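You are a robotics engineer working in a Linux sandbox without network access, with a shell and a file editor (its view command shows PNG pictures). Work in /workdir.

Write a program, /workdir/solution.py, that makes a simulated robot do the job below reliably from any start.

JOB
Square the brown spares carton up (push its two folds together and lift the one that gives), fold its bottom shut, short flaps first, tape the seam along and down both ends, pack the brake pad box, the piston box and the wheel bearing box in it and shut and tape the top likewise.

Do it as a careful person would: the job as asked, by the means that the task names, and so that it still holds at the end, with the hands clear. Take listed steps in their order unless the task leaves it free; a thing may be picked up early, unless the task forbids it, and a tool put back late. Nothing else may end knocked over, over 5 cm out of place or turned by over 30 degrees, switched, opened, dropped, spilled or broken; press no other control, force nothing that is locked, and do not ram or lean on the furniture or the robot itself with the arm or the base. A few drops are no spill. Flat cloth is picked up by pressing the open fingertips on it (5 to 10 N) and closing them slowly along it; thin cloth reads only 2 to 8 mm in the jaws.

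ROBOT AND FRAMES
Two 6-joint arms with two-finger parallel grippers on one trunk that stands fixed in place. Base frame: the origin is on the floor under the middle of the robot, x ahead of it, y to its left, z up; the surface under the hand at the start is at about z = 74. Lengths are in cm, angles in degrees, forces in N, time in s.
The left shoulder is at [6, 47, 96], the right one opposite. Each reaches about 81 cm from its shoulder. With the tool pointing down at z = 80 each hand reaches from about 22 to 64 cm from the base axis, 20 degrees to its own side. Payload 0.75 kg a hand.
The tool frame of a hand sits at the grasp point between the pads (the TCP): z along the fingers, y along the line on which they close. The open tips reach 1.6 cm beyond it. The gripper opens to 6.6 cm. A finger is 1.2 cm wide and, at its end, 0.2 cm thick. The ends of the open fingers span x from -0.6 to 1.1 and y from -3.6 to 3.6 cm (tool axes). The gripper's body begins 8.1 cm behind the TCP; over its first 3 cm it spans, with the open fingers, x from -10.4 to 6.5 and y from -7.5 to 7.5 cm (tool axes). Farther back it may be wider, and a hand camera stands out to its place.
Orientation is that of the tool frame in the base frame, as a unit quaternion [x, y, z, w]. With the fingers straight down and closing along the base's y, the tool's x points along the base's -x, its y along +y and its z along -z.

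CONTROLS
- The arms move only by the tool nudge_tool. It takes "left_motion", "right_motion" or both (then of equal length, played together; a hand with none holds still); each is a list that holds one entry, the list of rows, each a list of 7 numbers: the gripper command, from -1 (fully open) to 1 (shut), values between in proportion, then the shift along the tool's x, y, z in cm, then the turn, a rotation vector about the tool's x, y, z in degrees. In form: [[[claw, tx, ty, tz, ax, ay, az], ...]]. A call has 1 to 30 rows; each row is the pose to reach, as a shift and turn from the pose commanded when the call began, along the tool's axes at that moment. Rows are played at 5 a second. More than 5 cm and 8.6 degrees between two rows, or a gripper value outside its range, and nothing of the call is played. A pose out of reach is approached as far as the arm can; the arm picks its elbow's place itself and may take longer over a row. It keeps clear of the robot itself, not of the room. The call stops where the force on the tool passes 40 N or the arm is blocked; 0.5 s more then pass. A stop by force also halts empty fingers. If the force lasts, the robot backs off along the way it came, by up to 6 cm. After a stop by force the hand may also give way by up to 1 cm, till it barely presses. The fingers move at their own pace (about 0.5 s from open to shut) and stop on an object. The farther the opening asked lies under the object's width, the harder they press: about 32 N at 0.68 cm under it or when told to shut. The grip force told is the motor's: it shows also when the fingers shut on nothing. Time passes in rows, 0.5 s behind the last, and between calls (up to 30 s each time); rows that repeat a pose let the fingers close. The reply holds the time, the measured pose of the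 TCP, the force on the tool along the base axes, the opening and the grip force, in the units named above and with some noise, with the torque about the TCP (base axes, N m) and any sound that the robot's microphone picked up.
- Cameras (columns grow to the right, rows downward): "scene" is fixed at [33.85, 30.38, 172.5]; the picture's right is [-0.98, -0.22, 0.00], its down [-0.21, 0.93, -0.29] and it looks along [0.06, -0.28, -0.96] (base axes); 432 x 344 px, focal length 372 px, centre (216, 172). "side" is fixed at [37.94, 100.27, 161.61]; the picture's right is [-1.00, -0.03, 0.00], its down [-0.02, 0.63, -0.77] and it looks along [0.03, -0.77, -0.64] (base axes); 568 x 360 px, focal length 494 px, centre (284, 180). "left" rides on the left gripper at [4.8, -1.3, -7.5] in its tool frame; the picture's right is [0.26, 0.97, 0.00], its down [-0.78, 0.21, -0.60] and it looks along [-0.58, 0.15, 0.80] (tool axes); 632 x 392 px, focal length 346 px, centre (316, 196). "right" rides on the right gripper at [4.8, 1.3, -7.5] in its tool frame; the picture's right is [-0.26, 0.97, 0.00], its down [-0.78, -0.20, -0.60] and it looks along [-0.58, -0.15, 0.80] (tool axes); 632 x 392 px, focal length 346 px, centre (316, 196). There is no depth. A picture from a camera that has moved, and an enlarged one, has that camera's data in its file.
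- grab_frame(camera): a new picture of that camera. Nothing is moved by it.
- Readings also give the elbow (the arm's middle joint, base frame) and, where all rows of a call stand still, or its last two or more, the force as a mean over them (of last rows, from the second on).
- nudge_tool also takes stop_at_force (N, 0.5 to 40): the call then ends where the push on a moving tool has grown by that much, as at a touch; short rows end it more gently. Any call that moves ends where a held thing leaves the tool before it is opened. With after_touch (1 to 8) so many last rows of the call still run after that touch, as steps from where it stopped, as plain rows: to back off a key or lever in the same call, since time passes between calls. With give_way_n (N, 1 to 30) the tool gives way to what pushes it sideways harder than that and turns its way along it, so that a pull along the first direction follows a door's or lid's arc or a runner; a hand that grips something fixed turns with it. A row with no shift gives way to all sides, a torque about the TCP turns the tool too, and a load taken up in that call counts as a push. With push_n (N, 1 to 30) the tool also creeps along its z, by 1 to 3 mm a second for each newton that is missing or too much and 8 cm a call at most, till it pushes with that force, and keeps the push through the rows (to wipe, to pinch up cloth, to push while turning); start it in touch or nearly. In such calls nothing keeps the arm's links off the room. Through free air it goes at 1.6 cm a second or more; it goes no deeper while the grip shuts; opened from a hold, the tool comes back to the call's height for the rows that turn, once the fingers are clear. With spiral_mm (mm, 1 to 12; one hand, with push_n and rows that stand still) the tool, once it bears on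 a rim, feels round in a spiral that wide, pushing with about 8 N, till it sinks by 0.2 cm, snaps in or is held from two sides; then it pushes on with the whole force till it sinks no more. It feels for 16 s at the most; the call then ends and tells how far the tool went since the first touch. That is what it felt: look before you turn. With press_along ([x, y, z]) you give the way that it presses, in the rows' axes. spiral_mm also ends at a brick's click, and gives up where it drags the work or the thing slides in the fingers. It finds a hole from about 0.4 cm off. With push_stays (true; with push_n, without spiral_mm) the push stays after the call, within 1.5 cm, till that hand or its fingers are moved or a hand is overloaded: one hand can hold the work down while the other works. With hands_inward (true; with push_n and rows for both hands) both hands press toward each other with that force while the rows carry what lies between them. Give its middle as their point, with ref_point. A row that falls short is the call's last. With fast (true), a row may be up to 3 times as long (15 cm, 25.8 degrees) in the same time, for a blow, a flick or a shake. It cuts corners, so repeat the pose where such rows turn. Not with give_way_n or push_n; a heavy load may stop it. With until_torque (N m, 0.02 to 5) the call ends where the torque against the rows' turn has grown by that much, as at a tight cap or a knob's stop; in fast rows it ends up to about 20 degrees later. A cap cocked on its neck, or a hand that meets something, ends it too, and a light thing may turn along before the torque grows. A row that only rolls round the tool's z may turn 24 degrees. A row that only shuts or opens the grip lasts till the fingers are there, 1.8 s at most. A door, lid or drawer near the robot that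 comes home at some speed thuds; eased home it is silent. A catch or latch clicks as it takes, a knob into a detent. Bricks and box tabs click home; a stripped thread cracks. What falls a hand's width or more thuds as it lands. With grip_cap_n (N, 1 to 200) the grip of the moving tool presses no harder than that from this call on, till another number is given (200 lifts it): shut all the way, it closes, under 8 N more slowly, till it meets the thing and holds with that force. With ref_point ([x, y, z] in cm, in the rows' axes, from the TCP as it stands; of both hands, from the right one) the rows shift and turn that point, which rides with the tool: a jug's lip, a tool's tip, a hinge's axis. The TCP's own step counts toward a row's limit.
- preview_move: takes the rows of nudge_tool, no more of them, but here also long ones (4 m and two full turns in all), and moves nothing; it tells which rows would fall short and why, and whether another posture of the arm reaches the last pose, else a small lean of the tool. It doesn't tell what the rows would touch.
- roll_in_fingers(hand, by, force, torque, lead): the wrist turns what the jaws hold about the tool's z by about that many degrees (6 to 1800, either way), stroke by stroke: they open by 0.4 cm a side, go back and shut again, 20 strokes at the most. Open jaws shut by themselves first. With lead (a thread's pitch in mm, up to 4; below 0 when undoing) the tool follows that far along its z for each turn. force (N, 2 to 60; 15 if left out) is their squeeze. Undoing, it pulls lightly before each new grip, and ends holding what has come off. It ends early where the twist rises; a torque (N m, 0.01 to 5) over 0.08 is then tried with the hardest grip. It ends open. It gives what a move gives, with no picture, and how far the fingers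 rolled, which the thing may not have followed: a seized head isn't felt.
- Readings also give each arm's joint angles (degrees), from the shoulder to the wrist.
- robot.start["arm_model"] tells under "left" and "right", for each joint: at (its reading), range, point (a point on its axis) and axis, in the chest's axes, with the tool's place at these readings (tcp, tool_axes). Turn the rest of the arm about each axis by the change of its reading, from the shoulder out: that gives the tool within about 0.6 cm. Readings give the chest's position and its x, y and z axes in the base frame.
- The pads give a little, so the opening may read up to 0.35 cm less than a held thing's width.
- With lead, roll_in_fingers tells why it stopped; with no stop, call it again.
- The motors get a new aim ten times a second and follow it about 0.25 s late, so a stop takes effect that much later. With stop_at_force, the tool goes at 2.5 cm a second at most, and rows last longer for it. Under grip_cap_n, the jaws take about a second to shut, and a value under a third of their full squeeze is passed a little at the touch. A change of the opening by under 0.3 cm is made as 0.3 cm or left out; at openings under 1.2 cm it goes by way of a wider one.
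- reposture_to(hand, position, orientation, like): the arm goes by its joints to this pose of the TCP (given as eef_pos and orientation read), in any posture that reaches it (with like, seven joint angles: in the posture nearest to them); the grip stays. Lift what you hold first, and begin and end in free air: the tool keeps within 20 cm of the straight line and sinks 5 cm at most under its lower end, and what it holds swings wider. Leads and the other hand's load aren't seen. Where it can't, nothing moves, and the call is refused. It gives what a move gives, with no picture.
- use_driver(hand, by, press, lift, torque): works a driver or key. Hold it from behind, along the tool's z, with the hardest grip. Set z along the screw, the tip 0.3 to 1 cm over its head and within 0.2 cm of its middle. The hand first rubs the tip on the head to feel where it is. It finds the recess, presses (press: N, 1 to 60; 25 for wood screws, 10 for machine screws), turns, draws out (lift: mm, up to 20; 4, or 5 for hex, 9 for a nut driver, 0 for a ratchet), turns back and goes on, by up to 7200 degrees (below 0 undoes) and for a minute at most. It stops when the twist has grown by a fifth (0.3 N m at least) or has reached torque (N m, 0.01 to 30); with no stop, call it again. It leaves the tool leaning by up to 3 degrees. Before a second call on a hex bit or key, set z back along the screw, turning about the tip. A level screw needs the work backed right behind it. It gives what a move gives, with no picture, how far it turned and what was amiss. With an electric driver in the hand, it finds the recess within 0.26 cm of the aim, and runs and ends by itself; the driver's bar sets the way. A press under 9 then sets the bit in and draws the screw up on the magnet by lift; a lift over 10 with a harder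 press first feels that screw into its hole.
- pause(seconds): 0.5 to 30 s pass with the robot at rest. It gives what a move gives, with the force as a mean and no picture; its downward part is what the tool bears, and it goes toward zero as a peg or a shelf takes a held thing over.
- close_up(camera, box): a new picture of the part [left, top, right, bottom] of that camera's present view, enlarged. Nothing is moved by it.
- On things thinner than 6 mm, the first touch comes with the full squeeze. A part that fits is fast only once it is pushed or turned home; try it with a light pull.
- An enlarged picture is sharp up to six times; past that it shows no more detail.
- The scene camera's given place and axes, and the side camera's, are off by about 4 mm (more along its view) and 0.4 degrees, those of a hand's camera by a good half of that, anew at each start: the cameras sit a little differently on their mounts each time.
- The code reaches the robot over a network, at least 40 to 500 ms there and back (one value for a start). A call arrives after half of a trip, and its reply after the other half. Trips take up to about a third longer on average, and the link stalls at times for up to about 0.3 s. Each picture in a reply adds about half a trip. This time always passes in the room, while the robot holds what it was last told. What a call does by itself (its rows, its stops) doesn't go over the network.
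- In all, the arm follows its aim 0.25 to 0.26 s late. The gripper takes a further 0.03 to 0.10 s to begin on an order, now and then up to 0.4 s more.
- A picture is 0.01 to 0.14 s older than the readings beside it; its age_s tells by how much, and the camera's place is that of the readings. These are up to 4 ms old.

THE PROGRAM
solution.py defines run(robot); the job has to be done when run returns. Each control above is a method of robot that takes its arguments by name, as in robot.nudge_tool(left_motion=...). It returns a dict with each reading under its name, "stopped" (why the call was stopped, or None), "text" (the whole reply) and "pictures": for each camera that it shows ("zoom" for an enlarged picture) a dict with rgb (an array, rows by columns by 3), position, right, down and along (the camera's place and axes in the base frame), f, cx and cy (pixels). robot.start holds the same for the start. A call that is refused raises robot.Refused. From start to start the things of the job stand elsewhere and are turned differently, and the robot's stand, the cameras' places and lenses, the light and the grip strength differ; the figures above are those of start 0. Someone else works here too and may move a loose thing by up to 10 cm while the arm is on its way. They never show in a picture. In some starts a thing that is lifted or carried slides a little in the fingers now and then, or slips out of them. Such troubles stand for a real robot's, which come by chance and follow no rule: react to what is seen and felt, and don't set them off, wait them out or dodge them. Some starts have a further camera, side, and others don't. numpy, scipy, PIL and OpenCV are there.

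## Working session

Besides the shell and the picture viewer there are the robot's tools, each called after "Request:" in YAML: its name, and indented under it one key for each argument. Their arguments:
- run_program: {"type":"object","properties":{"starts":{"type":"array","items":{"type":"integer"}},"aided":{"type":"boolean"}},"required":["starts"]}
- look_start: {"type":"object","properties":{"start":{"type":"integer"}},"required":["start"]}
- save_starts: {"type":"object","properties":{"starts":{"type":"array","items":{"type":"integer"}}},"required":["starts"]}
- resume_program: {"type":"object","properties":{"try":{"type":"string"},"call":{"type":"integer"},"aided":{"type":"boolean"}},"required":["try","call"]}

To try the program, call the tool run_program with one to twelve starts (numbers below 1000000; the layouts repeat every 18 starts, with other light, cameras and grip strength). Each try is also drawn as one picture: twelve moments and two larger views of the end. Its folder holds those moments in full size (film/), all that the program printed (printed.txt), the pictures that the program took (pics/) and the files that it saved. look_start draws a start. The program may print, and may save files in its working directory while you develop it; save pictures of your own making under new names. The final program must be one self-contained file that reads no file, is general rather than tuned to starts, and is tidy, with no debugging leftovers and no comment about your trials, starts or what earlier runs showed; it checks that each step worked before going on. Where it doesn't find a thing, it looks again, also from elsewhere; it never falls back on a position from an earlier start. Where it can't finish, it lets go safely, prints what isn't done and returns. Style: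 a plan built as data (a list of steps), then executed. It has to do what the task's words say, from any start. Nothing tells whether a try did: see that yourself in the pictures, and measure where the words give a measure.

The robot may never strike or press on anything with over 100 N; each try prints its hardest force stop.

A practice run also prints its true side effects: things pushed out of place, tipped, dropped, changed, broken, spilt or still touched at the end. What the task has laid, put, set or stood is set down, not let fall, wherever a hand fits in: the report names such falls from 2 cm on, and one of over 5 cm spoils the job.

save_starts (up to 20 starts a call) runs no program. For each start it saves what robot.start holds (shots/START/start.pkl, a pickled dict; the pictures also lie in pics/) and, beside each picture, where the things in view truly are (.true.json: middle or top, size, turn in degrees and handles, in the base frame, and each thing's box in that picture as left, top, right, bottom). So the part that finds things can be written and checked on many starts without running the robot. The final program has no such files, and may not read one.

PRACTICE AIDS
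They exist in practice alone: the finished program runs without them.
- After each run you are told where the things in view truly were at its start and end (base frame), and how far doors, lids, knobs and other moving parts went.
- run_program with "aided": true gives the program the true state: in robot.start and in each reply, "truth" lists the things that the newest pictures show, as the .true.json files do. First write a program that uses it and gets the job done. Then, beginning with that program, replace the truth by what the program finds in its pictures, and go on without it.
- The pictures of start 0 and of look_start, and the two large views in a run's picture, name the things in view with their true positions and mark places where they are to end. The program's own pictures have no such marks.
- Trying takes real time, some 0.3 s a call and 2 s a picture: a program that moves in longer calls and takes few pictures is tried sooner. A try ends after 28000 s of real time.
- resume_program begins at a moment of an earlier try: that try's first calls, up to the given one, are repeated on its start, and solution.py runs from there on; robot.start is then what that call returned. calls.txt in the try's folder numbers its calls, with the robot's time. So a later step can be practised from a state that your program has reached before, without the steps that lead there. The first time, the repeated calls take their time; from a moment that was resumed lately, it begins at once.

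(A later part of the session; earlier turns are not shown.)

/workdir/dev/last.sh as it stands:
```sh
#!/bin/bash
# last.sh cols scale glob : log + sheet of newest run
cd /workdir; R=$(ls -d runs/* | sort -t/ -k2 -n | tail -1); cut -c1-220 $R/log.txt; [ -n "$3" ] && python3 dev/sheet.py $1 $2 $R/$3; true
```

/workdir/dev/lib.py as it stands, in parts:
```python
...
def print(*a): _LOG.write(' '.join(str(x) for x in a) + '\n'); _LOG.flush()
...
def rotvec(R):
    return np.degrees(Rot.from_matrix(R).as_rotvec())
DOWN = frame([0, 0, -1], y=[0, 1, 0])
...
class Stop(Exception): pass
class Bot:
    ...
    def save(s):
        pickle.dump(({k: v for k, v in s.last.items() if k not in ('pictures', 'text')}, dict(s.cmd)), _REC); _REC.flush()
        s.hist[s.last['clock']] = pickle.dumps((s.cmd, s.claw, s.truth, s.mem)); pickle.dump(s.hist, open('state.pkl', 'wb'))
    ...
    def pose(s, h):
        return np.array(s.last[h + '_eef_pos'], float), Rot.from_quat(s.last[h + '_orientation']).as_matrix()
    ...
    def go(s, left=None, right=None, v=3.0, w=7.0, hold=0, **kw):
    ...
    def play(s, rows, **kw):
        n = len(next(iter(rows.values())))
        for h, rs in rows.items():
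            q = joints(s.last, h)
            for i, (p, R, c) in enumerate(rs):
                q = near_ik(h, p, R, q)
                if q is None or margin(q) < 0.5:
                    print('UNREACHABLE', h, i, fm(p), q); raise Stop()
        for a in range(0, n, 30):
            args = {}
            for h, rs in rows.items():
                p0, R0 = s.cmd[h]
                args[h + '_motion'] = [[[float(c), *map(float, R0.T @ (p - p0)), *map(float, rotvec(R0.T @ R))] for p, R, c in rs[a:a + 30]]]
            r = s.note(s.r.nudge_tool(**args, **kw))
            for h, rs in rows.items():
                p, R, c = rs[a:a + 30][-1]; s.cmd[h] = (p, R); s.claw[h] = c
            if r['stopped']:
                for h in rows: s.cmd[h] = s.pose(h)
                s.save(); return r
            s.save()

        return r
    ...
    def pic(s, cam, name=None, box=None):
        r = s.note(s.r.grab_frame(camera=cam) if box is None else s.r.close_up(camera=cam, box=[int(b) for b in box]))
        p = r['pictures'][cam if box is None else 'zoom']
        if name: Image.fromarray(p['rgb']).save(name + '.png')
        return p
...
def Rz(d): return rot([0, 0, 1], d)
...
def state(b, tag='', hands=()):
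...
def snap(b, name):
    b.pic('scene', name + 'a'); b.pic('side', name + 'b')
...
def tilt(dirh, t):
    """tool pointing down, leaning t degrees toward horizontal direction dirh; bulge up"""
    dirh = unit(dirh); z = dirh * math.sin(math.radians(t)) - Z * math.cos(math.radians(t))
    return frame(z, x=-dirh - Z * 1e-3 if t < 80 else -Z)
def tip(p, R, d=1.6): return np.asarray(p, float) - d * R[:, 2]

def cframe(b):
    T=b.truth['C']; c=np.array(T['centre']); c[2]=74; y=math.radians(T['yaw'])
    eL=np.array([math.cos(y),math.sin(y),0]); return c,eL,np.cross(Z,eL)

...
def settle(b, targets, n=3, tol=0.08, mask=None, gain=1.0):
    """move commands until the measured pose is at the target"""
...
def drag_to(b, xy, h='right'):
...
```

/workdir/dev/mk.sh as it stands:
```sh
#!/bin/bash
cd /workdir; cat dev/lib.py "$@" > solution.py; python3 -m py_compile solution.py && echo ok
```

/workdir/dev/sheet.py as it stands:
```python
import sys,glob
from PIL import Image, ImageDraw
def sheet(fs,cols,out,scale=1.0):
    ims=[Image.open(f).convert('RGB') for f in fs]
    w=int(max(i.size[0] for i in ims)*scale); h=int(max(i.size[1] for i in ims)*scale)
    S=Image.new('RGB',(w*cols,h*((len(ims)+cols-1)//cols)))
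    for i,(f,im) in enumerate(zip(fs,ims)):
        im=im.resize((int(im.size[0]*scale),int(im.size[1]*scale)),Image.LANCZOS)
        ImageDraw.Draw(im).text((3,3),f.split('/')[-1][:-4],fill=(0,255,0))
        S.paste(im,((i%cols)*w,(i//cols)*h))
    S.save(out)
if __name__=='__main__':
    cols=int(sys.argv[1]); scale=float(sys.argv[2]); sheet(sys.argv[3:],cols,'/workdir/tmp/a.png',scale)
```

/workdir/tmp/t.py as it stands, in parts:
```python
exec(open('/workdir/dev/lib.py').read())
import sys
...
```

```bash
cd /workdir && dev/last.sh 4 0.5 's*.png' | sed 's/bot(.*top([^)]*)//' | cut -c1-260
```

```text
   >> ["stopped in row 11 (right hand)=the force on the tool changed by as much as was asked; the commanded pose now lies on the row's line, as far along as the tool got"]
[13.4] dragged C(41.3 2.8 74.2) y-93 t0 W(2) 
[21.0] == 0.7 C(41.3 2.8 74.2) y-93 t0 W(2)  |l(41.7 16.3 74.9) e(-0.3 -0.1 -0.1) F(-3 1 2) |r(39.5 -25.6 75.2) e(-0.3 0.2 0.3) F(-3 -1 2)
[26.2] up C(41.3 2.8 74.2) y-93 t0 W(2)  |l(41.8 16.2 74.9) e(-0.2 -0.2 -0.2) F(-1 1 3) |r(39.6 -24.4 75.6) e(-0.5 -0.1 -0.7) F(0 0 -4)
[28.5] 2 C(41.2 2.7 74.2) y-93 t0 W(2)  |l(41.0 14.4 74.9) e(0.1 -0.1 -0.2) F(2 0 0) |r(39.5 -23.6 75.9) e(-0.1 -0.0 -0.4) F(3 0 -4)
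[30.5] 3 C(41.1 1.6 74.2) y-92 t0 W(2)  |l(40.1 13.4 74.8) e(-0.2 -0.1 -0.5) F(0 0 0) |r(39.1 -22.5 76.3) e(-0.3 0.0 -0.5) F(2 1 -4)
[32.6] 4.5 C(40.9 0.6 74.2) y-91 t0 W(2)  |l(39.6 12.3 74.8) e(0.1 0.4 -0.9) F(3 1 -1) |r(38.7 -21.1 76.9) e(-0.4 -0.1 -0.6) F(1 0 -3)
[36.1] 1 C(40.9 0.3 74.2) y-91 t0 W(2 2)  |l(39.3 12.0 74.8) e(-0.2 0.1 -0.9) F(1 -1 -2) |r(39.0 -21.1 77.9) e(-0.2 -0.1 -0.6) F(2 1 -4)
[38.2] 2 C(40.9 0.3 74.2) y-91 t0 W(2 2)  |l(39.3 12.0 74.8) e(-0.2 0.1 -0.8) F(2 0 -2) |r(39.0 -21.1 78.9) e(-0.1 -0.1 -0.6) F(2 1 -4)
[40.3] 3 C(40.8 0.3 74.2) y-91 t0 W(2 2)  |l(39.3 12.0 74.9) e(-0.2 0.1 -0.8) F(2 -1 -2) |r(39.1 -21.0 80.0) e(0.0 -0.0 -0.5) F(3 2 -4)
[48.3] == 0.9 C(40.8 0.3 74.2) y-91 t0 W(2 2)  |l(40.7 13.9 75.2) e(-0.3 -0.1 0.1) F(-2 1 2) |r(40.1 -28.1 75.2) e(-0.2 0.2 0.3) F(-3 -1 2)
[53.5] up C(40.8 0.3 74.2) y-91 t0 W(2 2)  |l(40.7 13.8 75.2) e(-0.3 -0.1 0.1) F(-2 1 3) |r(40.3 -26.9 76.0) e(-0.2 -0.1 -0.5) F(1 -1 -4)
[55.8] 2 C(40.8 0.3 74.2) y-91 t0 W(2 2)  |l(39.7 12.0 74.9) e(-0.3 0.1 -0.2) F(-2 2 2) |r(40.0 -25.9 76.2) e(-0.0 0.1 -0.3) F(4 0 -4)
[57.7] 3 C(40.7 -0.6 74.2) y-90 t0 W(2 2)  |l(39.2 11.1 75.0) e(-0.3 0.1 -0.4) F(-2 2 2) |r(39.8 -24.9 76.7) e(-0.0 0.1 -0.3) F(4 1 -4)
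[59.8] 4.5 C(40.4 -1.9 74.2) y-88 t0 W(2 2)  |l(38.4 9.7 75.0) e(-0.3 0.3 -0.6) F(-1 2 1) |r(39.5 -23.5 77.4) e(-0.0 0.0 -0.4) F(4 0 -4)
[63.3] 1 C(40.4 -1.9 74.2) y-88 t0 W(2 2)  |l(38.4 9.6 75.1) e(-0.3 0.2 -0.6) F(-1 1 0) |r(39.6 -23.5 78.3) e(0.1 0.0 -0.4) F(4 1 -4)
[65.5] 2 C(40.4 -2.0 74.2) y-88 t0 W(2 2)  |l(38.4 9.6 75.1) e(-0.3 0.2 -0.6) F(0 2 -1) |r(39.6 -23.5 79.3) e(0.1 0.0 -0.5) F(3 1 -4)
[67.6] 3 C(40.4 -2.0 74.2) y-88 t0 W(2 2)  |l(38.5 9.6 75.1) e(-0.3 0.1 -0.6) F(0 1 0) |r(39.6 -23.5 80.4) e(0.1 0.0 -0.4) F(3 1 -4)
   >> ['stopped in row 5 (right hand)=the force on the tool passed its limit at 41 N (the readings are from after the stop); the commanded pose is now the measured one']
[75.5] == 1.1 C(40.4 -2.0 74.2) y-88 t0 W(2 2)  |l(39.5 11.6 74.9) e(0.0 0.0 0.0) F(-2 2 1) |r(42.6 -29.9 77.7) e(0.0 0.0 0.0) F(-12 -2 39)
[80.7] up C(40.4 -2.0 74.2) y-88 t0 W(2 2)  |l(39.4 11.6 75.0) e(-0.0 0.0 0.0) F(1 -1 -2) |r(42.6 -28.7 78.6) e(-0.5 -0.3 -0.8) F(0 0 -3)
[82.8] 2 C(40.4 -2.0 74.2) y-88 t0 W(2 2)  |l(38.9 9.8 75.3) e(-0.1 0.2 0.2) F(-1 1 0) |r(42.2 -27.9 78.6) e(-0.4 -0.3 -0.8) F(0 0 -3)
[84.7] 3 C(40.4 -2.7 74.2) y-87 t0 W(2 2)  |l(38.4 8.9 75.4) e(-0.1 0.3 0.1) F(-1 2 0) |r(42.0 -26.8 79.2) e(-0.3 -0.1 -0.7) F(3 0 -4)
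[86.7] 4.5 C(40.2 -3.5 74.2) y-86 t0 W(2 2)  |l(37.7 7.4 75.7) e(-0.2 0.2 -0.0) F(-1 1 -1) |r(41.7 -25.4 80.0) e(-0.2 -0.2 -0.6) F(4 0 -3)
[90.3] 1 C(40.2 -3.5 74.2) y-86 t0 W(2 2)  |l(37.7 7.3 75.7) e(-0.1 0.2 0.0) F(-1 1 0) |r(41.8 -25.4 80.9) e(-0.1 -0.3 -0.7) F(3 1 -4)
[92.4] 2 C(40.2 -3.5 74.2) y-86 t0 W(2 2)  |l(37.8 7.3 75.8) e(-0.1 0.2 0.1) F(-1 0 -1) |r(41.8 -25.4 82.0) e(-0.1 -0.2 -0.6) F(3 1 -3)
[94.5] 3 C(40.2 -3.5 74.2) y-86 t0 W(2 2)  |l(37.8 7.3 75.8) e(-0.1 0.1 0.1) F(-1 0 -1) |r(41.7 -25.4 82.9) e(-0.2 -0.2 -0.7) F(3 1 -3)
[102.9] == 1.6 C(40.2 -3.5 74.2) y-86 t0 W(2 2)  |l(39.2 10.1 75.9) e(-0.0 -0.0 0.9) F(-2 2 2) |r(41.9 -31.6 75.4) e(-0.2 -0.2 0.1) F(-3 -1 2)
[105.2] 2 C(40.2 -3.5 74.2) y-86 t0 W(2 2)  |l(38.5 8.2 75.8) e(0.1 0.1 0.8) F(-2 2 2) |r(41.4 -29.5 75.4) e(-0.2 -0.1 0.1) F(-2 -1 2)
[107.1] 3 C(40.4 -2.7 74.2) y-87 t0 W(2 2)  |l(38.0 7.3 75.9) e(-0.0 0.2 0.6) F(-2 2 2) |r(41.0 -28.7 75.4) e(-0.2 -0.3 -0.4) F(0 -2 0)
[109.2] 4.5 C(40.6 -1.5 74.2) y-89 t0 W(2 2)  |l(37.4 5.8 76.3) e(0.0 0.2 0.6) F(-2 2 2) |r(40.3 -27.5 75.6) e(-0.5 -0.6 -0.9) F(0 0 -4)
[112.8] 1 C(40.6 -1.3 74.2) y-89 t0 W(2 2)  |l(37.4 5.7 76.3) e(0.1 0.1 0.6) F(-2 2 1) |r(40.4 -27.3 76.8) e(-0.3 -0.4 -0.7) F(2 1 -4)
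[114.9] 2 C(40.6 -1.3 74.2) y-89 t0 W(2 2)  |l(37.4 5.7 76.3) e(0.1 0.1 0.6) F(-1 2 1) |r(40.3 -27.3 77.7) e(-0.4 -0.4 -0.8) F(1 0 -3)
[117.0] 3 C(40.6 -1.3 74.2) y-89 t0 W(2 2)  |l(37.4 5.7 76.3) e(0.1 0.1 0.6) F(-1 2 1) |r(40.3 -27.3 78.7) e(-0.4 -0.4 -0.8) F(1 0 -4)
```

```bash
cd /workdir && grep -n "" runs/019_start0/calls.txt | head -12 | cut -c1-120; cat >> dev/lib.py <<'EOF'
def touch(b, h, d=3, F=6, dirn=None):
    p,R=b.cmd[h]; dirn=-Z if dirn is None else dirn
    r=b.go(**{h:[(p+d*dirn,R)]},v=0.3,stop_at_force=F); return b.pose(h)[0]
EOF
cat > dev/e12.py <<'EOF'
FROM='019_start0'
def main(b):
    c,eL,eH=cframe(b)
    A=c-10.5*eL; B=c+10.5*eL; C=B+15*eL
    RL=tilt(eH,28); RR=tilt(-eL,45)@Rz(90)
    pl=tip(A+13.2*eL-13.8*eH,RL,1.7)-RL[:,0]; pr=tip(C+2*eL-0.3*Z,RR,1.7)
    b.go(left=[(pl+3*Z,RL,1)],right=[(pr+3*Z,RR,1)],hold=0)
    b.go(left=[(pl-0.5*Z,RL)],right=[(pr,RR)],v=0.7,hold=2); state(b,'table','lr')
    p0=b.pose('left')[0]
    settle(b,{'left':(p0+0.6*Z,RL)},n=4); state(b,'hover','lr'); b.pic('left','a0')
    p=b.cmd['left'][0]
    b.go(left=[(p+2.5*eH,RL)],v=0.4,hold=2); state(b,'in','lr'); b.pic('left','a1')
    b.go(left=[(p+2.5*eH-2.2*Z,RL)],v=0.4,hold=2); state(b,'pin','lr'); b.pic('left','a2')
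    c,eL,eH=cframe(b)
    A=c-10.5*eL; B=c+10.5*eL; C=B+15*eL
    b.go(right=[(pr-2.8*eL,RR)],v=0.4,hold=2); state(b,'under','lr')
    for a in (5,10,15,20,30,45):
        r=math.radians(a); q=B+14.3*(math.cos(r)*eL+math.sin(r)*Z)+0.2*Z
        b.go(right=[(tip(q,RR,1.7),RR)],v=0.5,hold=2); state(b,a,'lr')
        if a in (10,30): snap(b,f'b{a}')
EOF
dev/mk.sh dev/e12.py
```

```text
1:1 1.5 s nudge_tool
2:2 4.4 s nudge_tool
3:3 7.6 s nudge_tool
4:4 11.7 s nudge_tool
5:5 13.4 s nudge_tool
6:6 13.8 s grab_frame
7:7 15.8 s nudge_tool
8:8 19.1 s nudge_tool
9:9 21.0 s nudge_tool
10:10 22.3 s nudge_tool
11:11 23.6 s nudge_tool
12:12 24.9 s nudge_tool
ok
```

Request:
resume_program:
  try: "019_start0"
  call: 7
  aided: true

```text
start 0: the program ran to its end; ended at 53 s after 22 calls; force stops 0; side effects: spares carton left bottom is still touched; picture: runs/020_start0/film.png
truly, at the start (base frame, cm): brown spares carton middle [44.7, -6.8, 74.2], turned -95.0 degrees; brake pad box middle [35.7, 30.8, 75.5], turned -66.0 degrees; brown spares carton inside top [40.2, -6.5, 81.8], turned -95.0 degrees; piston box middle [56.8, 17.9, 76.6], turned -100.0 degrees; wheel bearing box middle [49.8, 30.1, 75.4], turned -20.0 degrees; brown spares carton left bottom flap middle [36.5, -3.1, 74.8], turned to 0.0 degrees (shut 90.0, open 0.0); brown spares carton front bottom flap middle [35.8, -6.1, 74.2], turned to 0.0 degrees (shut 90.0, open 0.0); brown spares carton left wall middle [44.9, -3.8, 74.8], turned to 2.0 degrees (shut 90.0, open 0.0); brown spares carton back bottom flap middle [34.5, -21.0, 75.1], turned to 0.0 degrees (shut 90.0, open 0.0); brown spares carton back wall middle [43.3, -21.8, 75.1], turned to 178.0 degrees (shut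 90.0, open 0.0); brown spares carton left top flap middle [53.4, -4.6, 74.8], turned to 0.0 degrees (shut 90.0, open 0.0); brown spares carton front top flap middle [53.5, -7.6, 74.2], turned to 0.0 degrees (shut 90.0, open 0.0); brown spares carton back top flap middle [52.2, -22.6, 75.1], turned to 0.0 degrees (shut 90.0, open 0.0); leaflet middle [71.5, -12.5, 87.3], turned -109.0 degrees
truly, at the end (base frame, cm): brown spares carton middle [42.1, 2.0, 74.2], turned -92.0 degrees; brake pad box middle [35.7, 30.8, 75.5], turned -66.0 degrees; brown spares carton inside top [37.6, 2.1, 81.8], turned -92.0 degrees; piston box middle [56.8, 17.9, 76.6], turned -100.0 degrees; wheel bearing box middle [49.8, 30.1, 75.4], turned -20.0 degrees; brown spares carton front bottom flap middle [33.2, 2.3, 74.2], turned to -0.0 degrees (shut 90.0, open 0.0); brown spares carton left bottom flap middle [33.7, 5.3, 74.8], turned to 0.5 degrees (shut 90.0, open 0.0); brown spares carton left wall middle [42.2, 5.0, 74.8], turned to 2.0 degrees (shut 90.0, open 0.0); brown spares carton right wall middle [41.4, -16.0, 74.4], turned to 2.0 degrees (shut 90.0, open 0.0); brown spares carton back wall middle [41.5, -13.0, 75.1], turned to 178.0 degrees (shut 90.0, open 0.0); brown spares carton back bottom flap middle [32.7, -12.7, 75.1], turned to 0.0 degrees (shut 90.0, open 0.0); brown spares carton right bottom flap middle [32.9, -15.7, 74.4], turned to 0.1 degrees (shut 90.0, open 0.0); brown spares carton back top flap middle [50.4, -13.3, 75.1], turned to 0.0 degrees (shut 90.0, open 0.0); brown spares carton left top flap middle [50.7, 4.7, 74.8], turned to 0.0 degrees (shut 90.0, open 0.0); brown spares carton front top flap middle [51.0, 1.7, 74.2], turned to 0.0 degrees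 (shut 90.0, open 0.0); red tape gun middle [44.4, -43.5, 76.9], turned 0.0 degrees
truly, parts that move: brown spares carton left bottom flap turns from 90 (shut) to 0 (open) degrees: 0 at the start, 0 to 0.6 on the way, 0.5 at the end; brown spares carton front bottom flap turns from 90 (shut) to 0 (open) degrees: 0 at the start, 0 to 0 on the way, -0 at the end; brown spares carton left wall turns from 90 (shut) to 0 (open) degrees: 2 at the start, 2 to 2 on the way, 2 at the end; brown spares carton back bottom flap turns from 90 (shut) to 0 (open) degrees: 0 at the start, 0 to 0 on the way, 0 at the end; brown spares carton back wall turns from 90 (shut) to 0 (open) degrees: 178 at the start, 178 to 178 on the way, 178 at the end; brown spares carton left top flap turns from 90 (shut) to 0 (open) degrees: 0 at the start, 0 to 0 on the way, 0 at the end; brown spares carton front top flap turns from 90 (shut) to 0 (open) degrees: 0 at the start, 0 to 0 on the way, 0 at the end; brown spares carton back top flap turns from 90 (shut) to 0 (open) degrees: 0 at the start, 0 to 0 on the way, 0 at the end
```

```bash
cd /workdir && dev/last.sh 3 0.7 '[ab]*.png' | cut -c1-260
```

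```text
resumed 15.8 15.8
[21.9] table C(41.5 2.4 74.2) y-93 t0 W(2) bot(1 nan 0 0) top(0 nan 0 0) |l(27.9 0.5 76.6) e(0.4 -0.3 1.1) F(-4 9 19) |r(39.5 -25.6 75.3) e(-0.3 0.2 0.4) F(-3 -1 3)
[27.1] hover C(41.5 2.3 74.2) y-93 t0 W(2) bot(0 nan 0 0) top(0 nan 0 0) |l(27.7 1.0 76.6) e(-0.2 0.5 -1.4) F(1 1 -1) |r(39.6 -25.7 75.3) e(-0.2 0.2 0.4) F(-2 0 3)
[30.5] in C(41.5 2.3 74.2) y-93 t0 W(2) bot(0 nan 0 0) top(0 nan 0 0) |l(30.2 0.5 77.8) e(-0.1 0.1 -0.2) F(-1 4 1) |r(39.7 -25.6 75.3) e(-0.1 0.2 0.4) F(-1 0 2)
[33.7] pin C(41.9 1.9 74.2) y-93 t0 W(2) bot(0 nan 0 0) top(0 nan 0 0) |l(30.5 0.0 76.9) e(0.2 -0.3 1.1) F(-4 8 17) |r(39.7 -25.6 75.3) e(-0.1 0.2 0.4) F(-1 0 2)
[37.1] under C(42.0 2.0 74.2) y-92 t0 W(2) bot(0 nan 0 0) top(0 nan 0 0) |l(30.6 0.0 76.9) e(0.3 -0.3 1.1) F(-4 7 16) |r(40.4 -24.1 75.0) e(0.4 -1.0 0.1) F(-2 -6 1)
[39.4] 5 C(42.0 2.0 74.2) y-92 t0 W(2) bot(0 nan 0 0) top(0 nan 0 0) |l(30.7 -0.0 76.9) e(0.3 -0.4 1.1) F(-3 7 16) |r(40.2 -24.1 76.1) e(-0.4 -0.0 -0.6) F(0 0 -4)
[41.3] 10 C(42.1 2.0 74.2) y-92 t0 W(2) bot(0 nan 0 0) top(0 nan 0 0) |l(30.7 -0.0 76.9) e(0.3 -0.4 1.1) F(-3 7 16) |r(40.4 -23.9 77.4) e(-0.1 -0.0 -0.5) F(2 1 -4)
[44.6] 15 C(42.1 2.0 74.2) y-92 t0 W(2) bot(0 nan 0 0) top(0 nan 0 0) |l(30.7 -0.0 76.9) e(0.3 -0.4 1.1) F(-3 6 16) |r(40.5 -23.7 78.6) e(-0.0 -0.1 -0.5) F(3 1 -4)
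[46.5] 20 C(42.1 2.0 74.2) y-92 t0 W(2) bot(0 nan 0 0) top(0 nan 0 0) |l(30.7 -0.0 76.9) e(0.3 -0.4 1.1) F(-3 7 16) |r(40.5 -23.3 79.7) e(-0.1 -0.1 -0.6) F(2 1 -4)
[48.8] 30 C(42.1 2.0 74.2) y-92 t0 W(2) bot(0 nan 0 0) top(0 nan 0 0) |l(30.7 -0.0 76.9) e(0.3 -0.4 1.1) F(-3 6 16) |r(40.3 -22.4 81.8) e(-0.3 -0.3 -0.8) F(0 0 -3)
[53.0] 45 C(42.1 2.0 74.2) y-92 t0 W(2) bot(0 nan 0 0) top(0 nan 0 0) |l(30.7 -0.1 76.9) e(0.4 -0.4 1.1) F(-3 6 16) |r(40.6 -20.1 84.7) e(-0.2 -0.3 -0.8) F(-1 0 -3)
```

View /workdir/tmp/a.png

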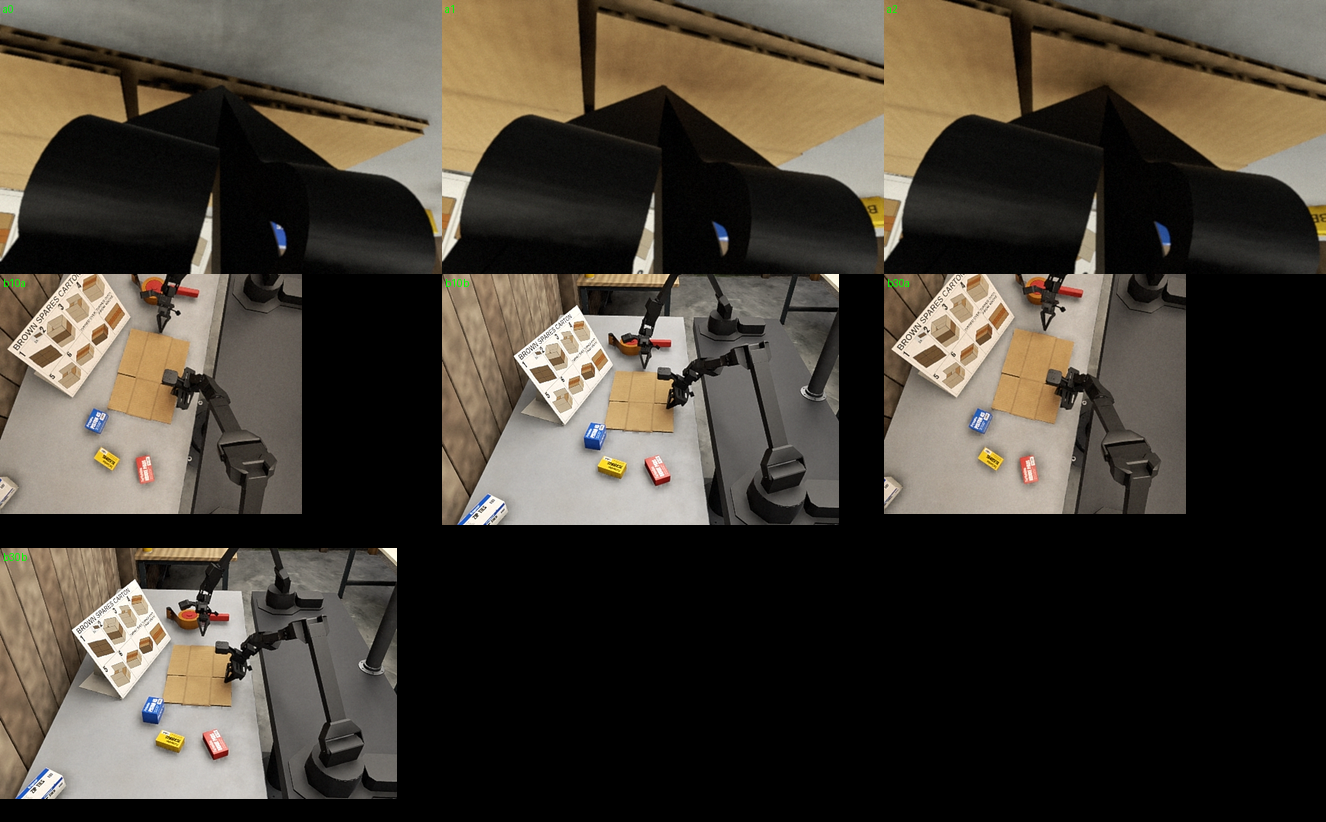

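```bash
cd /workdir && python3 - <<'EOF'
s=open('/workdir/dev/e12.py').read()
s=s.replace("pl=tip(A+13.2*eL-13.8*eH,RL,1.7)-RL[:,0]","pl=tip(A+13.2*eL-14.3*eH,RL,1.7)")
s=s.replace("    b.go(right=[(pr-2.8*eL,RR)],v=0.4,hold=2)","    pr=tip(C+2*eL-0.6*Z,RR,1.7); b.pic('right','a3')\n    b.go(right=[(pr,RR),(pr-3.5*eL,RR)],v=0.4,hold=2); b.pic('right','a4')")
s=s.replace("B+14.3*","B+13.5*").replace("+0.2*Z\n","-0.2*Z\n")
open('/workdir/dev/e12.py','w').write(s)
EOF
dev/mk.sh dev/e12.py
```

```text
ok
```

Request:
resume_program:
  try: "019_start0"
  call: 7
  aided: true

```text
start 0: the program ran to its end; ended at 54 s after 24 calls; force stops 0; side effects: none; picture: runs/021_start0/film.png
truly, at the start (base frame, cm): brown spares carton middle [44.7, -6.8, 74.2], turned -95.0 degrees; brake pad box middle [35.7, 30.8, 75.5], turned -66.0 degrees; brown spares carton inside top [40.2, -6.5, 81.8], turned -95.0 degrees; piston box middle [56.8, 17.9, 76.6], turned -100.0 degrees; wheel bearing box middle [49.8, 30.1, 75.4], turned -20.0 degrees; brown spares carton left bottom flap middle [36.5, -3.1, 74.8], turned to 0.0 degrees (shut 90.0, open 0.0); brown spares carton front bottom flap middle [35.8, -6.1, 74.2], turned to 0.0 degrees (shut 90.0, open 0.0); brown spares carton left wall middle [44.9, -3.8, 74.8], turned to 2.0 degrees (shut 90.0, open 0.0); brown spares carton back bottom flap middle [34.5, -21.0, 75.1], turned to 0.0 degrees (shut 90.0, open 0.0); brown spares carton back wall middle [43.3, -21.8, 75.1], turned to 178.0 degrees (shut 90.0, open 0.0); brown spares carton left top flap middle [53.4, -4.6, 74.8], turned to 0.0 degrees (shut 90.0, open 0.0); brown spares carton front top flap middle [53.5, -7.6, 74.2],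 turned to 0.0 degrees (shut 90.0, open 0.0); brown spares carton back top flap middle [52.2, -22.6, 75.1], turned to 0.0 degrees (shut 90.0, open 0.0); leaflet middle [71.5, -12.5, 87.3], turned -109.0 degrees
truly, at the end (base frame, cm): brown spares carton middle [41.3, 2.8, 74.2], turned -93.0 degrees; brake pad box middle [35.7, 30.8, 75.5], turned -66.0 degrees; brown spares carton inside top [36.8, 3.0, 81.8], turned -93.0 degrees; piston box middle [56.8, 17.9, 76.6], turned -100.0 degrees; wheel bearing box middle [49.8, 30.1, 75.4], turned -20.0 degrees; brown spares carton front bottom flap middle [32.4, 3.3, 74.2], turned to 0.0 degrees (shut 90.0, open 0.0); brown spares carton left bottom flap middle [33.0, 6.2, 74.8], turned to 0.0 degrees (shut 90.0, open 0.0); brown spares carton left wall middle [41.4, 5.8, 74.8], turned to 2.0 degrees (shut 90.0, open 0.0); brown spares carton right wall middle [40.3, -15.2, 74.4], turned to 2.0 degrees (shut 90.0, open 0.0); brown spares carton back wall middle [40.4, -12.2, 75.1], turned to 178.0 degrees (shut 90.0, open 0.0); brown spares carton back bottom flap middle [31.6, -11.7, 75.1], turned to 0.0 degrees (shut 90.0, open 0.0); brown spares carton back top flap middle [49.3, -12.7, 75.1], turned to 0.0 degrees (shut 90.0, open 0.0); brown spares carton left top flap middle [49.9, 5.3, 74.8], turned to 0.0 degrees (shut 90.0, open 0.0); brown spares carton front top flap middle [50.1, 2.3, 74.2], turned to 0.0 degrees (shut 90.0, open 0.0); red tape gun middle [44.4, -43.5, 76.9], turned 0.0 degrees; leaflet middle [71.5, -12.5, 87.3], turned -109.0 degrees
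truly, parts that move: brown spares carton left bottom flap turns from 90 (shut) to 0 (open) degrees: 0 at the start, 0 to 0 on the way, 0 at the end; brown spares carton front bottom flap turns from 90 (shut) to 0 (open) degrees: 0 at the start, 0 to 0 on the way, 0 at the end; brown spares carton left wall turns from 90 (shut) to 0 (open) degrees: 2 at the start, 2 to 2 on the way, 2 at the end; brown spares carton back bottom flap turns from 90 (shut) to 0 (open) degrees: 0 at the start, 0 to 0 on the way, 0 at the end; brown spares carton back wall turns from 90 (shut) to 0 (open) degrees: 178 at the start, 178 to 178 on the way, 178 at the end; brown spares carton left top flap turns from 90 (shut) to 0 (open) degrees: 0 at the start, 0 to 0 on the way, 0 at the end; brown spares carton front top flap turns from 90 (shut) to 0 (open) degrees: 0 at the start, 0 to 0 on the way, 0 at the end; brown spares carton back top flap turns from 90 (shut) to 0 (open) degrees: 0 at the start, 0 to 0 on the way, 0 at the end
```

```bash
cd /workdir && dev/last.sh 3 0.7 '[ab]*.png' | cut -c1-260
```

```text
resumed 15.8 15.8
   >> ["left hand out of reach, approached as far as the arm can=row 14 (row 14: the arm would meet the robot's body; short by 1.1 cm and 1.0 degrees)"]
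   >> ["left hand out of reach, approached as far as the arm can=row 1 (row 1: the arm would meet the robot's body; short by 0.6 cm and 0.0 degrees)"]
[20.7] table C(41.3 2.8 74.2) y-93 t0 W(2) bot(0 nan 0 0) top(0 nan 0 0) |l(26.5 1.7 79.0) e(0.4 0.8 4.0) F(-1 3 1) |r(39.9 -25.6 77.7) e(0.1 0.3 2.8) F(-1 0 2)
[25.9] hover C(41.3 2.8 74.2) y-93 t0 W(2) bot(0 nan 0 0) top(0 nan 0 0) |l(26.5 1.7 79.5) e(0.4 1.3 2.6) F(1 0 -2) |r(39.9 -25.6 77.7) e(0.1 0.2 2.8) F(0 1 2)
[29.3] in C(41.3 2.8 74.2) y-93 t0 W(2) bot(0 nan 0 0) top(0 nan 0 0) |l(28.7 1.1 80.7) e(0.1 0.9 3.8) F(-1 4 1) |r(39.9 -25.6 77.6) e(0.1 0.2 2.7) F(-1 0 2)
[32.6] pin C(41.3 2.8 74.2) y-93 t0 W(2) bot(0 nan 0 0) top(0 nan 0 0) |l(28.8 1.0 78.7) e(0.2 0.8 4.0) F(-1 2 2) |r(39.9 -25.6 77.6) e(0.1 0.2 2.7) F(0 0 1)
[37.3] under C(41.3 2.8 74.2) y-93 t0 W(2 2) bot(0 nan 0 0) top(0 0 0 0) |l(28.9 1.0 78.7) e(0.3 0.8 4.0) F(-1 2 2) |r(39.8 -22.4 77.3) e(-0.2 -0.1 2.7) F(-3 -1 2)
[40.1] 5 C(41.3 2.8 74.2) y-93 t0 W(2 2) bot(0 nan 0 0) top(0 0 0 0) |l(28.9 1.0 78.7) e(0.3 0.8 4.0) F(-1 2 1) |r(39.8 -22.4 78.1) e(-0.2 -0.1 1.9) F(1 0 -4)
[42.0] 10 C(41.3 2.8 74.2) y-93 t0 W(2 2) bot(0 nan 0 0) top(0 0 0 0) |l(28.9 1.0 78.7) e(0.3 0.7 3.9) F(-1 2 1) |r(39.9 -22.3 79.2) e(-0.1 -0.1 1.8) F(2 1 -4)
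[45.2] 15 C(41.3 2.8 74.2) y-93 t0 W(2 2) bot(0 nan 0 0) top(0 0 0 0) |l(28.9 1.0 78.7) e(0.3 0.7 3.9) F(-1 2 1) |r(39.9 -22.1 80.3) e(-0.1 -0.2 1.8) F(2 0 -3)
[47.1] 20 C(41.3 2.8 74.2) y-93 t0 W(2 2) bot(0 nan 0 0) top(0 0 0 0) |l(28.9 1.0 78.6) e(0.3 0.7 3.9) F(0 1 1) |r(39.8 -21.8 81.3) e(-0.3 -0.2 1.7) F(0 0 -4)
[49.4] 30 C(41.3 2.8 74.2) y-93 t0 W(2 2) bot(0 nan 0 0) top(0 0 0 0) |l(28.9 1.0 78.6) e(0.3 0.7 3.9) F(0 1 1) |r(39.8 -20.8 83.4) e(-0.3 -0.3 1.6) F(0 0 -4)
[53.6] 45 C(41.3 2.8 74.2) y-93 t0 W(2 2) bot(0 nan 0 0) top(0 0 0 0) |l(28.9 1.0 78.6) e(0.3 0.8 3.9) F(-1 1 1) |r(40.0 -18.7 86.1) e(-0.2 -0.3 1.6) F(0 0 -4)
```

View /workdir/tmp/a.png

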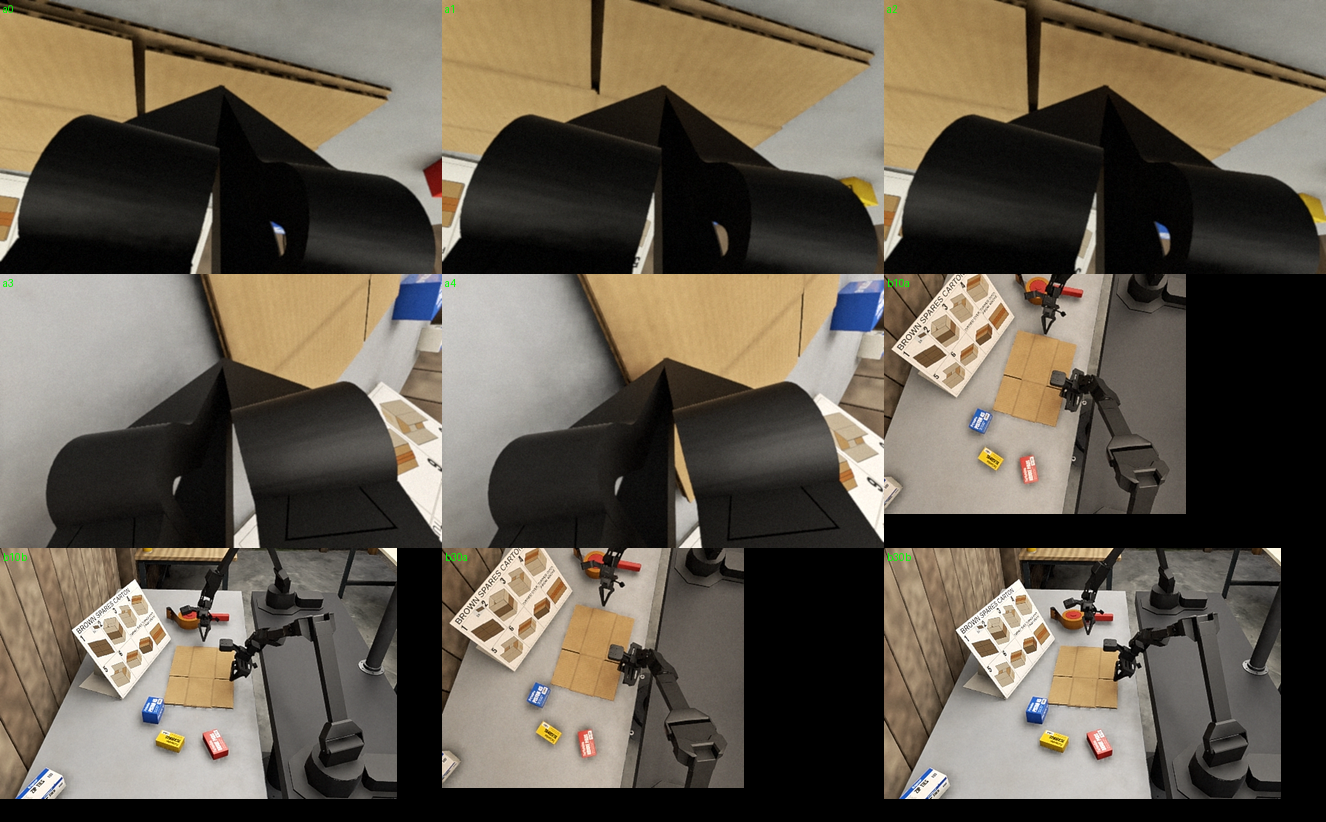

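```bash
cd /workdir && python3 - <<'EOF'
s=open('/workdir/dev/lib.py').read()
s=s.replace("""            if r['stopped']:
                for h in rows: s.cmd[h] = s.pose(h)""","""            if 'out of reach' in r['text']: s.save(); raise Stop()
            if r['stopped']:
                for h in (rows if 'as was asked' in r['text'] else ('left', 'right')): s.cmd[h] = s.pose(h)""")
s+='''
def preview(b, h, poses):
    p0,R0=b.cmd[h]
    rows=[[b.claw[h],*map(float,R0.T@(np.array(p,float)-p0)),*map(float,rotvec(R0.T@R))] for p,R in poses]
    return b.r.preview_move(**{h+'_motion':[rows]})
'''
open('/workdir/dev/lib.py','w').write(s)
EOF
cat > dev/e13.py <<'EOF'
def main(b):
    b.go(left=[([36,35,105],None)],right=[([36,-35,105],None)])
    r=preview(b,'left',[([30,20,100],DOWN)]); print(r)
    r=preview(b,'left',[([30,20,80],DOWN),([10,20,80],DOWN)]); print(r)
    import re
    for h,ys in (('left',(0,20,35,47,60)),('right',(0,-25))):
      for y in ys:
        for nm,R in (('down',DOWN),('d90',DOWN@Rz(90)),('t30',tilt([1,0,0],30)),('t60',tilt([1,0,0],60)),('t90',tilt([1,0,0],90))):
            o=f'{h} y={y} {nm}: '
            for z in (77,81,85,90,95):
                r=preview(b,h,[([45,y,100],R),([45,y,z],R)]+[([x,y,z],R) for x in np.arange(44,8,-1.5)])
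                t=r['text']; m=re.findall(r'row (\d+): ([a-zA-Z\' ]+)',t)
                o+=f" z{z}:"+(f"{44-1.5*(int(m[0][0])-3):.1f}{'B' if 'body' in m[0][1] else '?'}" if m else 'ok')
            print(o)
    print(t)
EOF
dev/mk.sh dev/e13.py
```

```text
ok
```

Request:
run_program:
  starts: [0]
  aided: true

```text
start 0: the program ran to its end; ended at 71 s after 178 calls; force stops 0; side effects: none; picture: runs/022_start0/film.png
truly, at the start (base frame, cm): brown spares carton middle [44.7, -6.8, 74.2], turned -95.0 degrees; brake pad box middle [35.7, 30.8, 75.5], turned -66.0 degrees; brown spares carton inside top [40.2, -6.5, 81.8], turned -95.0 degrees; piston box middle [56.8, 17.9, 76.6], turned -100.0 degrees; wheel bearing box middle [49.8, 30.1, 75.4], turned -20.0 degrees; brown spares carton left bottom flap middle [36.5, -3.1, 74.8], turned to 0.0 degrees (shut 90.0, open 0.0); brown spares carton front bottom flap middle [35.8, -6.1, 74.2], turned to 0.0 degrees (shut 90.0, open 0.0); brown spares carton left wall middle [44.9, -3.8, 74.8], turned to 2.0 degrees (shut 90.0, open 0.0); brown spares carton back bottom flap middle [34.5, -21.0, 75.1], turned to 0.0 degrees (shut 90.0, open 0.0); brown spares carton back wall middle [43.3, -21.8, 75.1], turned to 178.0 degrees (shut 90.0, open 0.0); brown spares carton left top flap middle [53.4, -4.6, 74.8], turned to 0.0 degrees (shut 90.0, open 0.0); brown spares carton front top flap middle [53.5, -7.6, 74.2], turned to 0.0 degrees (shut 90.0, open 0.0); brown spares carton back top flap middle [52.2, -22.6, 75.1], turned to 0.0 degrees (shut 90.0, open 0.0); leaflet middle [71.5, -12.5, 87.3], turned -109.0 degrees
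truly, at the end (base frame, cm): brown spares carton middle [44.7, -6.8, 74.2], turned -95.0 degrees; brake pad box middle [35.7, 30.8, 75.5], turned -66.0 degrees; brown spares carton inside top [40.2, -6.5, 81.8], turned -95.0 degrees; piston box middle [56.8, 17.9, 76.6], turned -100.0 degrees; wheel bearing box middle [49.8, 30.1, 75.4], turned -20.0 degrees; red tape gun middle [44.4, -43.5, 76.9], turned 0.0 degrees; brown spares carton back bottom flap middle [34.5, -21.0, 75.1], turned to 0.0 degrees (shut 90.0, open 0.0); brown spares carton back wall middle [43.3, -21.8, 75.1], turned to 178.0 degrees (shut 90.0, open 0.0); brown spares carton back top flap middle [52.2, -22.6, 75.1], turned to 0.0 degrees (shut 90.0, open 0.0); brown spares carton front bottom flap middle [35.8, -6.1, 74.2], turned to 0.0 degrees (shut 90.0, open 0.0); brown spares carton left bottom flap middle [36.5, -3.1, 74.8], turned to 0.0 degrees (shut 90.0, open 0.0); brown spares carton left wall middle [44.9, -3.8, 74.8], turned to 2.0 degrees (shut 90.0, open 0.0); brown spares carton front top flap middle [53.5, -7.6, 74.2], turned to 0.0 degrees (shut 90.0, open 0.0)
truly, parts that move: brown spares carton left bottom flap turns from 90 (shut) to 0 (open) degrees: 0 at the start, 0 to 0 on the way, 0 at the end; brown spares carton front bottom flap turns from 90 (shut) to 0 (open) degrees: 0 at the start, 0 to 0 on the way, 0 at the end; brown spares carton left wall turns from 90 (shut) to 0 (open) degrees: 2 at the start, 2 to 2 on the way, 2 at the end; brown spares carton back bottom flap turns from 90 (shut) to 0 (open) degrees: 0 at the start, 0 to 0 on the way, 0 at the end; brown spares carton back wall turns from 90 (shut) to 0 (open) degrees: 178 at the start, 178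 to 178 on the way, 178 at the end; brown spares carton left top flap turns from 90 (shut) to 0 (open) degrees: 0 at the start, 0 to 0 on the way, 0 at the end; brown spares carton front top flap turns from 90 (shut) to 0 (open) degrees: 0 at the start, 0 to 0 on the way, 0 at the end; brown spares carton back top flap turns from 90 (shut) to 0 (open) degrees: 0 at the start, 0 to 0 on the way, 0 at the end
```

```bash
cd /workdir && R=$(ls -d runs/* | tail -1); cut -c1-900 $R/log.txt
```

```text
{'stopped': None, 'text': 'every row is in reach', 'every row is in reach': '', 'truth': [{'name': 'brown spares carton', 'centre': [44.7, -6.8, 74.2], 'size': [21.0, 10.1, 0.4], 'yaw': -95.0, 'tilt': 0, 'foot_top_z': [74.0, 74.3]}, {'name': 'brake pad box', 'centre': [35.7, 30.8, 75.5], 'size': [9.0, 5.0, 3.0], 'yaw': -66.0, 'tilt': 0, 'foot_top_z': [74.0, 77.0]}, {'name': 'brown spares carton inside', 'top': [40.2, -6.5, 81.8], 'size': [19.8, 13.8], 'yaw': -95.0}, {'name': 'piston box', 'centre': [56.8, 17.9, 76.6], 'size': [7.5, 5.4, 5.2], 'yaw': -100.0, 'tilt': 0, 'foot_top_z': [74.0, 79.2]}, {'name': 'wheel bearing box', 'centre': [49.8, 30.1, 75.4], 'size': [8.0, 4.6, 2.8], 'yaw': -20.0, 'tilt': 0, 'foot_top_z': [74.0, 76.8]}, {'name': 'red tape gun', 'centre': [44.4, -43.5, 76.9], 'size': [30.7, 12.5, 5.8], 'yaw': 0.0, 'tilt': 0, 'foot_top_z': [74.0, 79.8], 'handles': [[35.0, -45.
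{'stopped': None, 'text': "left hand would fall short: row 2 (row 2: the arm would meet the robot's body; short by 9.4 cm and 0.0 degrees; no clear posture reaches the last pose from here)", 'left hand would fall short': "row 2 (row 2: the arm would meet the robot's body; short by 9.4 cm and 0.0 degrees; no clear posture reaches the last pose from here)", 'truth': [{'name': 'brown spares carton', 'centre': [44.7, -6.8, 74.2], 'size': [21.0, 10.1, 0.4], 'yaw': -95.0, 'tilt': 0, 'foot_top_z': [74.0, 74.3]}, {'name': 'brake pad box', 'centre': [35.7, 30.8, 75.5], 'size': [9.0, 5.0, 3.0], 'yaw': -66.0, 'tilt': 0, 'foot_top_z': [74.0, 77.0]}, {'name': 'brown spares carton inside', 'top': [40.2, -6.5, 81.8], 'size': [19.8, 13.8], 'yaw': -95.0}, {'name': 'piston box', 'centre': [56.8, 17.9, 76.6], 'size': [7.5, 5.4, 5.2], 'yaw': -100.0, 'tilt': 0, 'foot_top_z': [74.0, 79.2]}, {'name': 'wheel be
left y=0 down:  z77:47.0? z81:47.0? z85:47.0? z90:47.0? z95:47.0?
left y=0 d90:  z77:47.0? z81:47.0? z85:47.0? z90:47.0? z95:47.0?
left y=0 t30:  z77:26.0B z81:20.0B z85:ok z90:ok z95:ok
left y=0 t60:  z77:33.5B z81:27.5B z85:ok z90:ok z95:ok
left y=0 t90:  z77:45.5? z81:39.5B z85:38.0B z90:ok z95:ok
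left y=20 down:  z77:18.5B z81:18.5B z85:ok z90:ok z95:ok
left y=20 d90:  z77:23.0B z81:21.5B z85:ok z90:ok z95:ok
left y=20 t30:  z77:26.0B z81:20.0B z85:17.0B z90:ok z95:ok
left y=20 t60:  z77:33.5B z81:27.5B z85:ok z90:ok z95:ok
left y=20 t90:  z77:39.5? z81:38.0B z85:38.0B z90:ok z95:ok
left y=35 down:  z77:18.5B z81:18.5B z85:15.5B z90:11.0B z95:ok
left y=35 d90:  z77:23.0B z81:21.5B z85:18.5B z90:ok z95:ok
left y=35 t30:  z77:26.0B z81:21.5B z85:18.5B z90:14.0B z95:ok
left y=35 t60:  z77:45.5? z81:38.0? z85:24.5B z90:20.0B z95:15.5B
left y=35 t90:  z77:45.5? z81:45.5? z85:45.5? z90:44.0? z95:21.5B
left y=47 down:  z77:21.5B z81:21.5B z85:18.5B z90:17.0B z95:12.5B
left y=47 d90:  z77:23.0B z81:23.0B z85:21.5B z90:18.5B z95:15.5B
left y=47 t30:  z77:26.0B z81:41.0? z85:24.5B z90:21.5B z95:15.5B
left y=47 t60:  z77:35.0B z81:33.5B z85:30.5B z90:27.5? z95:23.0B
left y=47 t90:  z77:47.0? z81:47.0? z85:47.0? z90:47.0? z95:47.0?
left y=60 down:  z77:20.0B z81:18.5B z85:17.0B z90:11.0B z95:ok
left y=60 d90:  z77:23.0B z81:21.5B z85:20.0B z90:ok z95:ok
left y=60 t30:  z77:26.0B z81:21.5B z85:18.5B z90:11.0B z95:ok
left y=60 t60:  z77:42.5? z81:36.5? z85:27.5B z90:18.5B z95:ok
left y=60 t90:  z77:45.5? z81:45.5? z85:45.5? z90:42.5? z95:20.0B
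right y=0 down:  z77:47.0? z81:47.0? z85:47.0? z90:47.0? z95:47.0?
right y=0 d90:  z77:47.0? z81:47.0? z85:47.0? z90:47.0? z95:47.0?
right y=0 t30:  z77:26.0B z81:20.0B z85:ok z90:ok z95:ok
right y=0 t60:  z77:33.5B z81:27.5B z85:ok z90:ok z95:ok
right y=0 t90:  z77:45.5? z81:39.5B z85:38.0B z90:ok z95:ok
right y=-25 down:  z77:20.0B z81:18.5B z85:ok z90:ok z95:ok
right y=-25 d90:  z77:23.0B z81:21.5B z85:ok z90:ok z95:ok
right y=-25 t30:  z77:26.0B z81:20.0B z85:17.0B z90:ok z95:ok
right y=-25 t60:  z77:32.0B z81:27.5B z85:ok z90:ok z95:ok
right y=-25 t90:  z77:45.5? z81:44.0? z85:39.5? z90:ok z95:ok
every row is in reach
```

```bash
cd /workdir
python3 - <<'EOF'
s=open('/workdir/dev/e12.py').read()
s=s.replace("FROM='019_start0'\n","").replace("def main(b):\n","def main(b):\n    b.go(left=[([36,30,105],None,1)]); drag_to(b,(44,3)); b.go(right=[(None,None,1)],hold=2)\n").replace("tilt(eH,28)","tilt(eH,25)")
open('/workdir/dev/e12.py','w').write(s)
EOF
dev/mk.sh dev/e12.py
```

```text
ok
```

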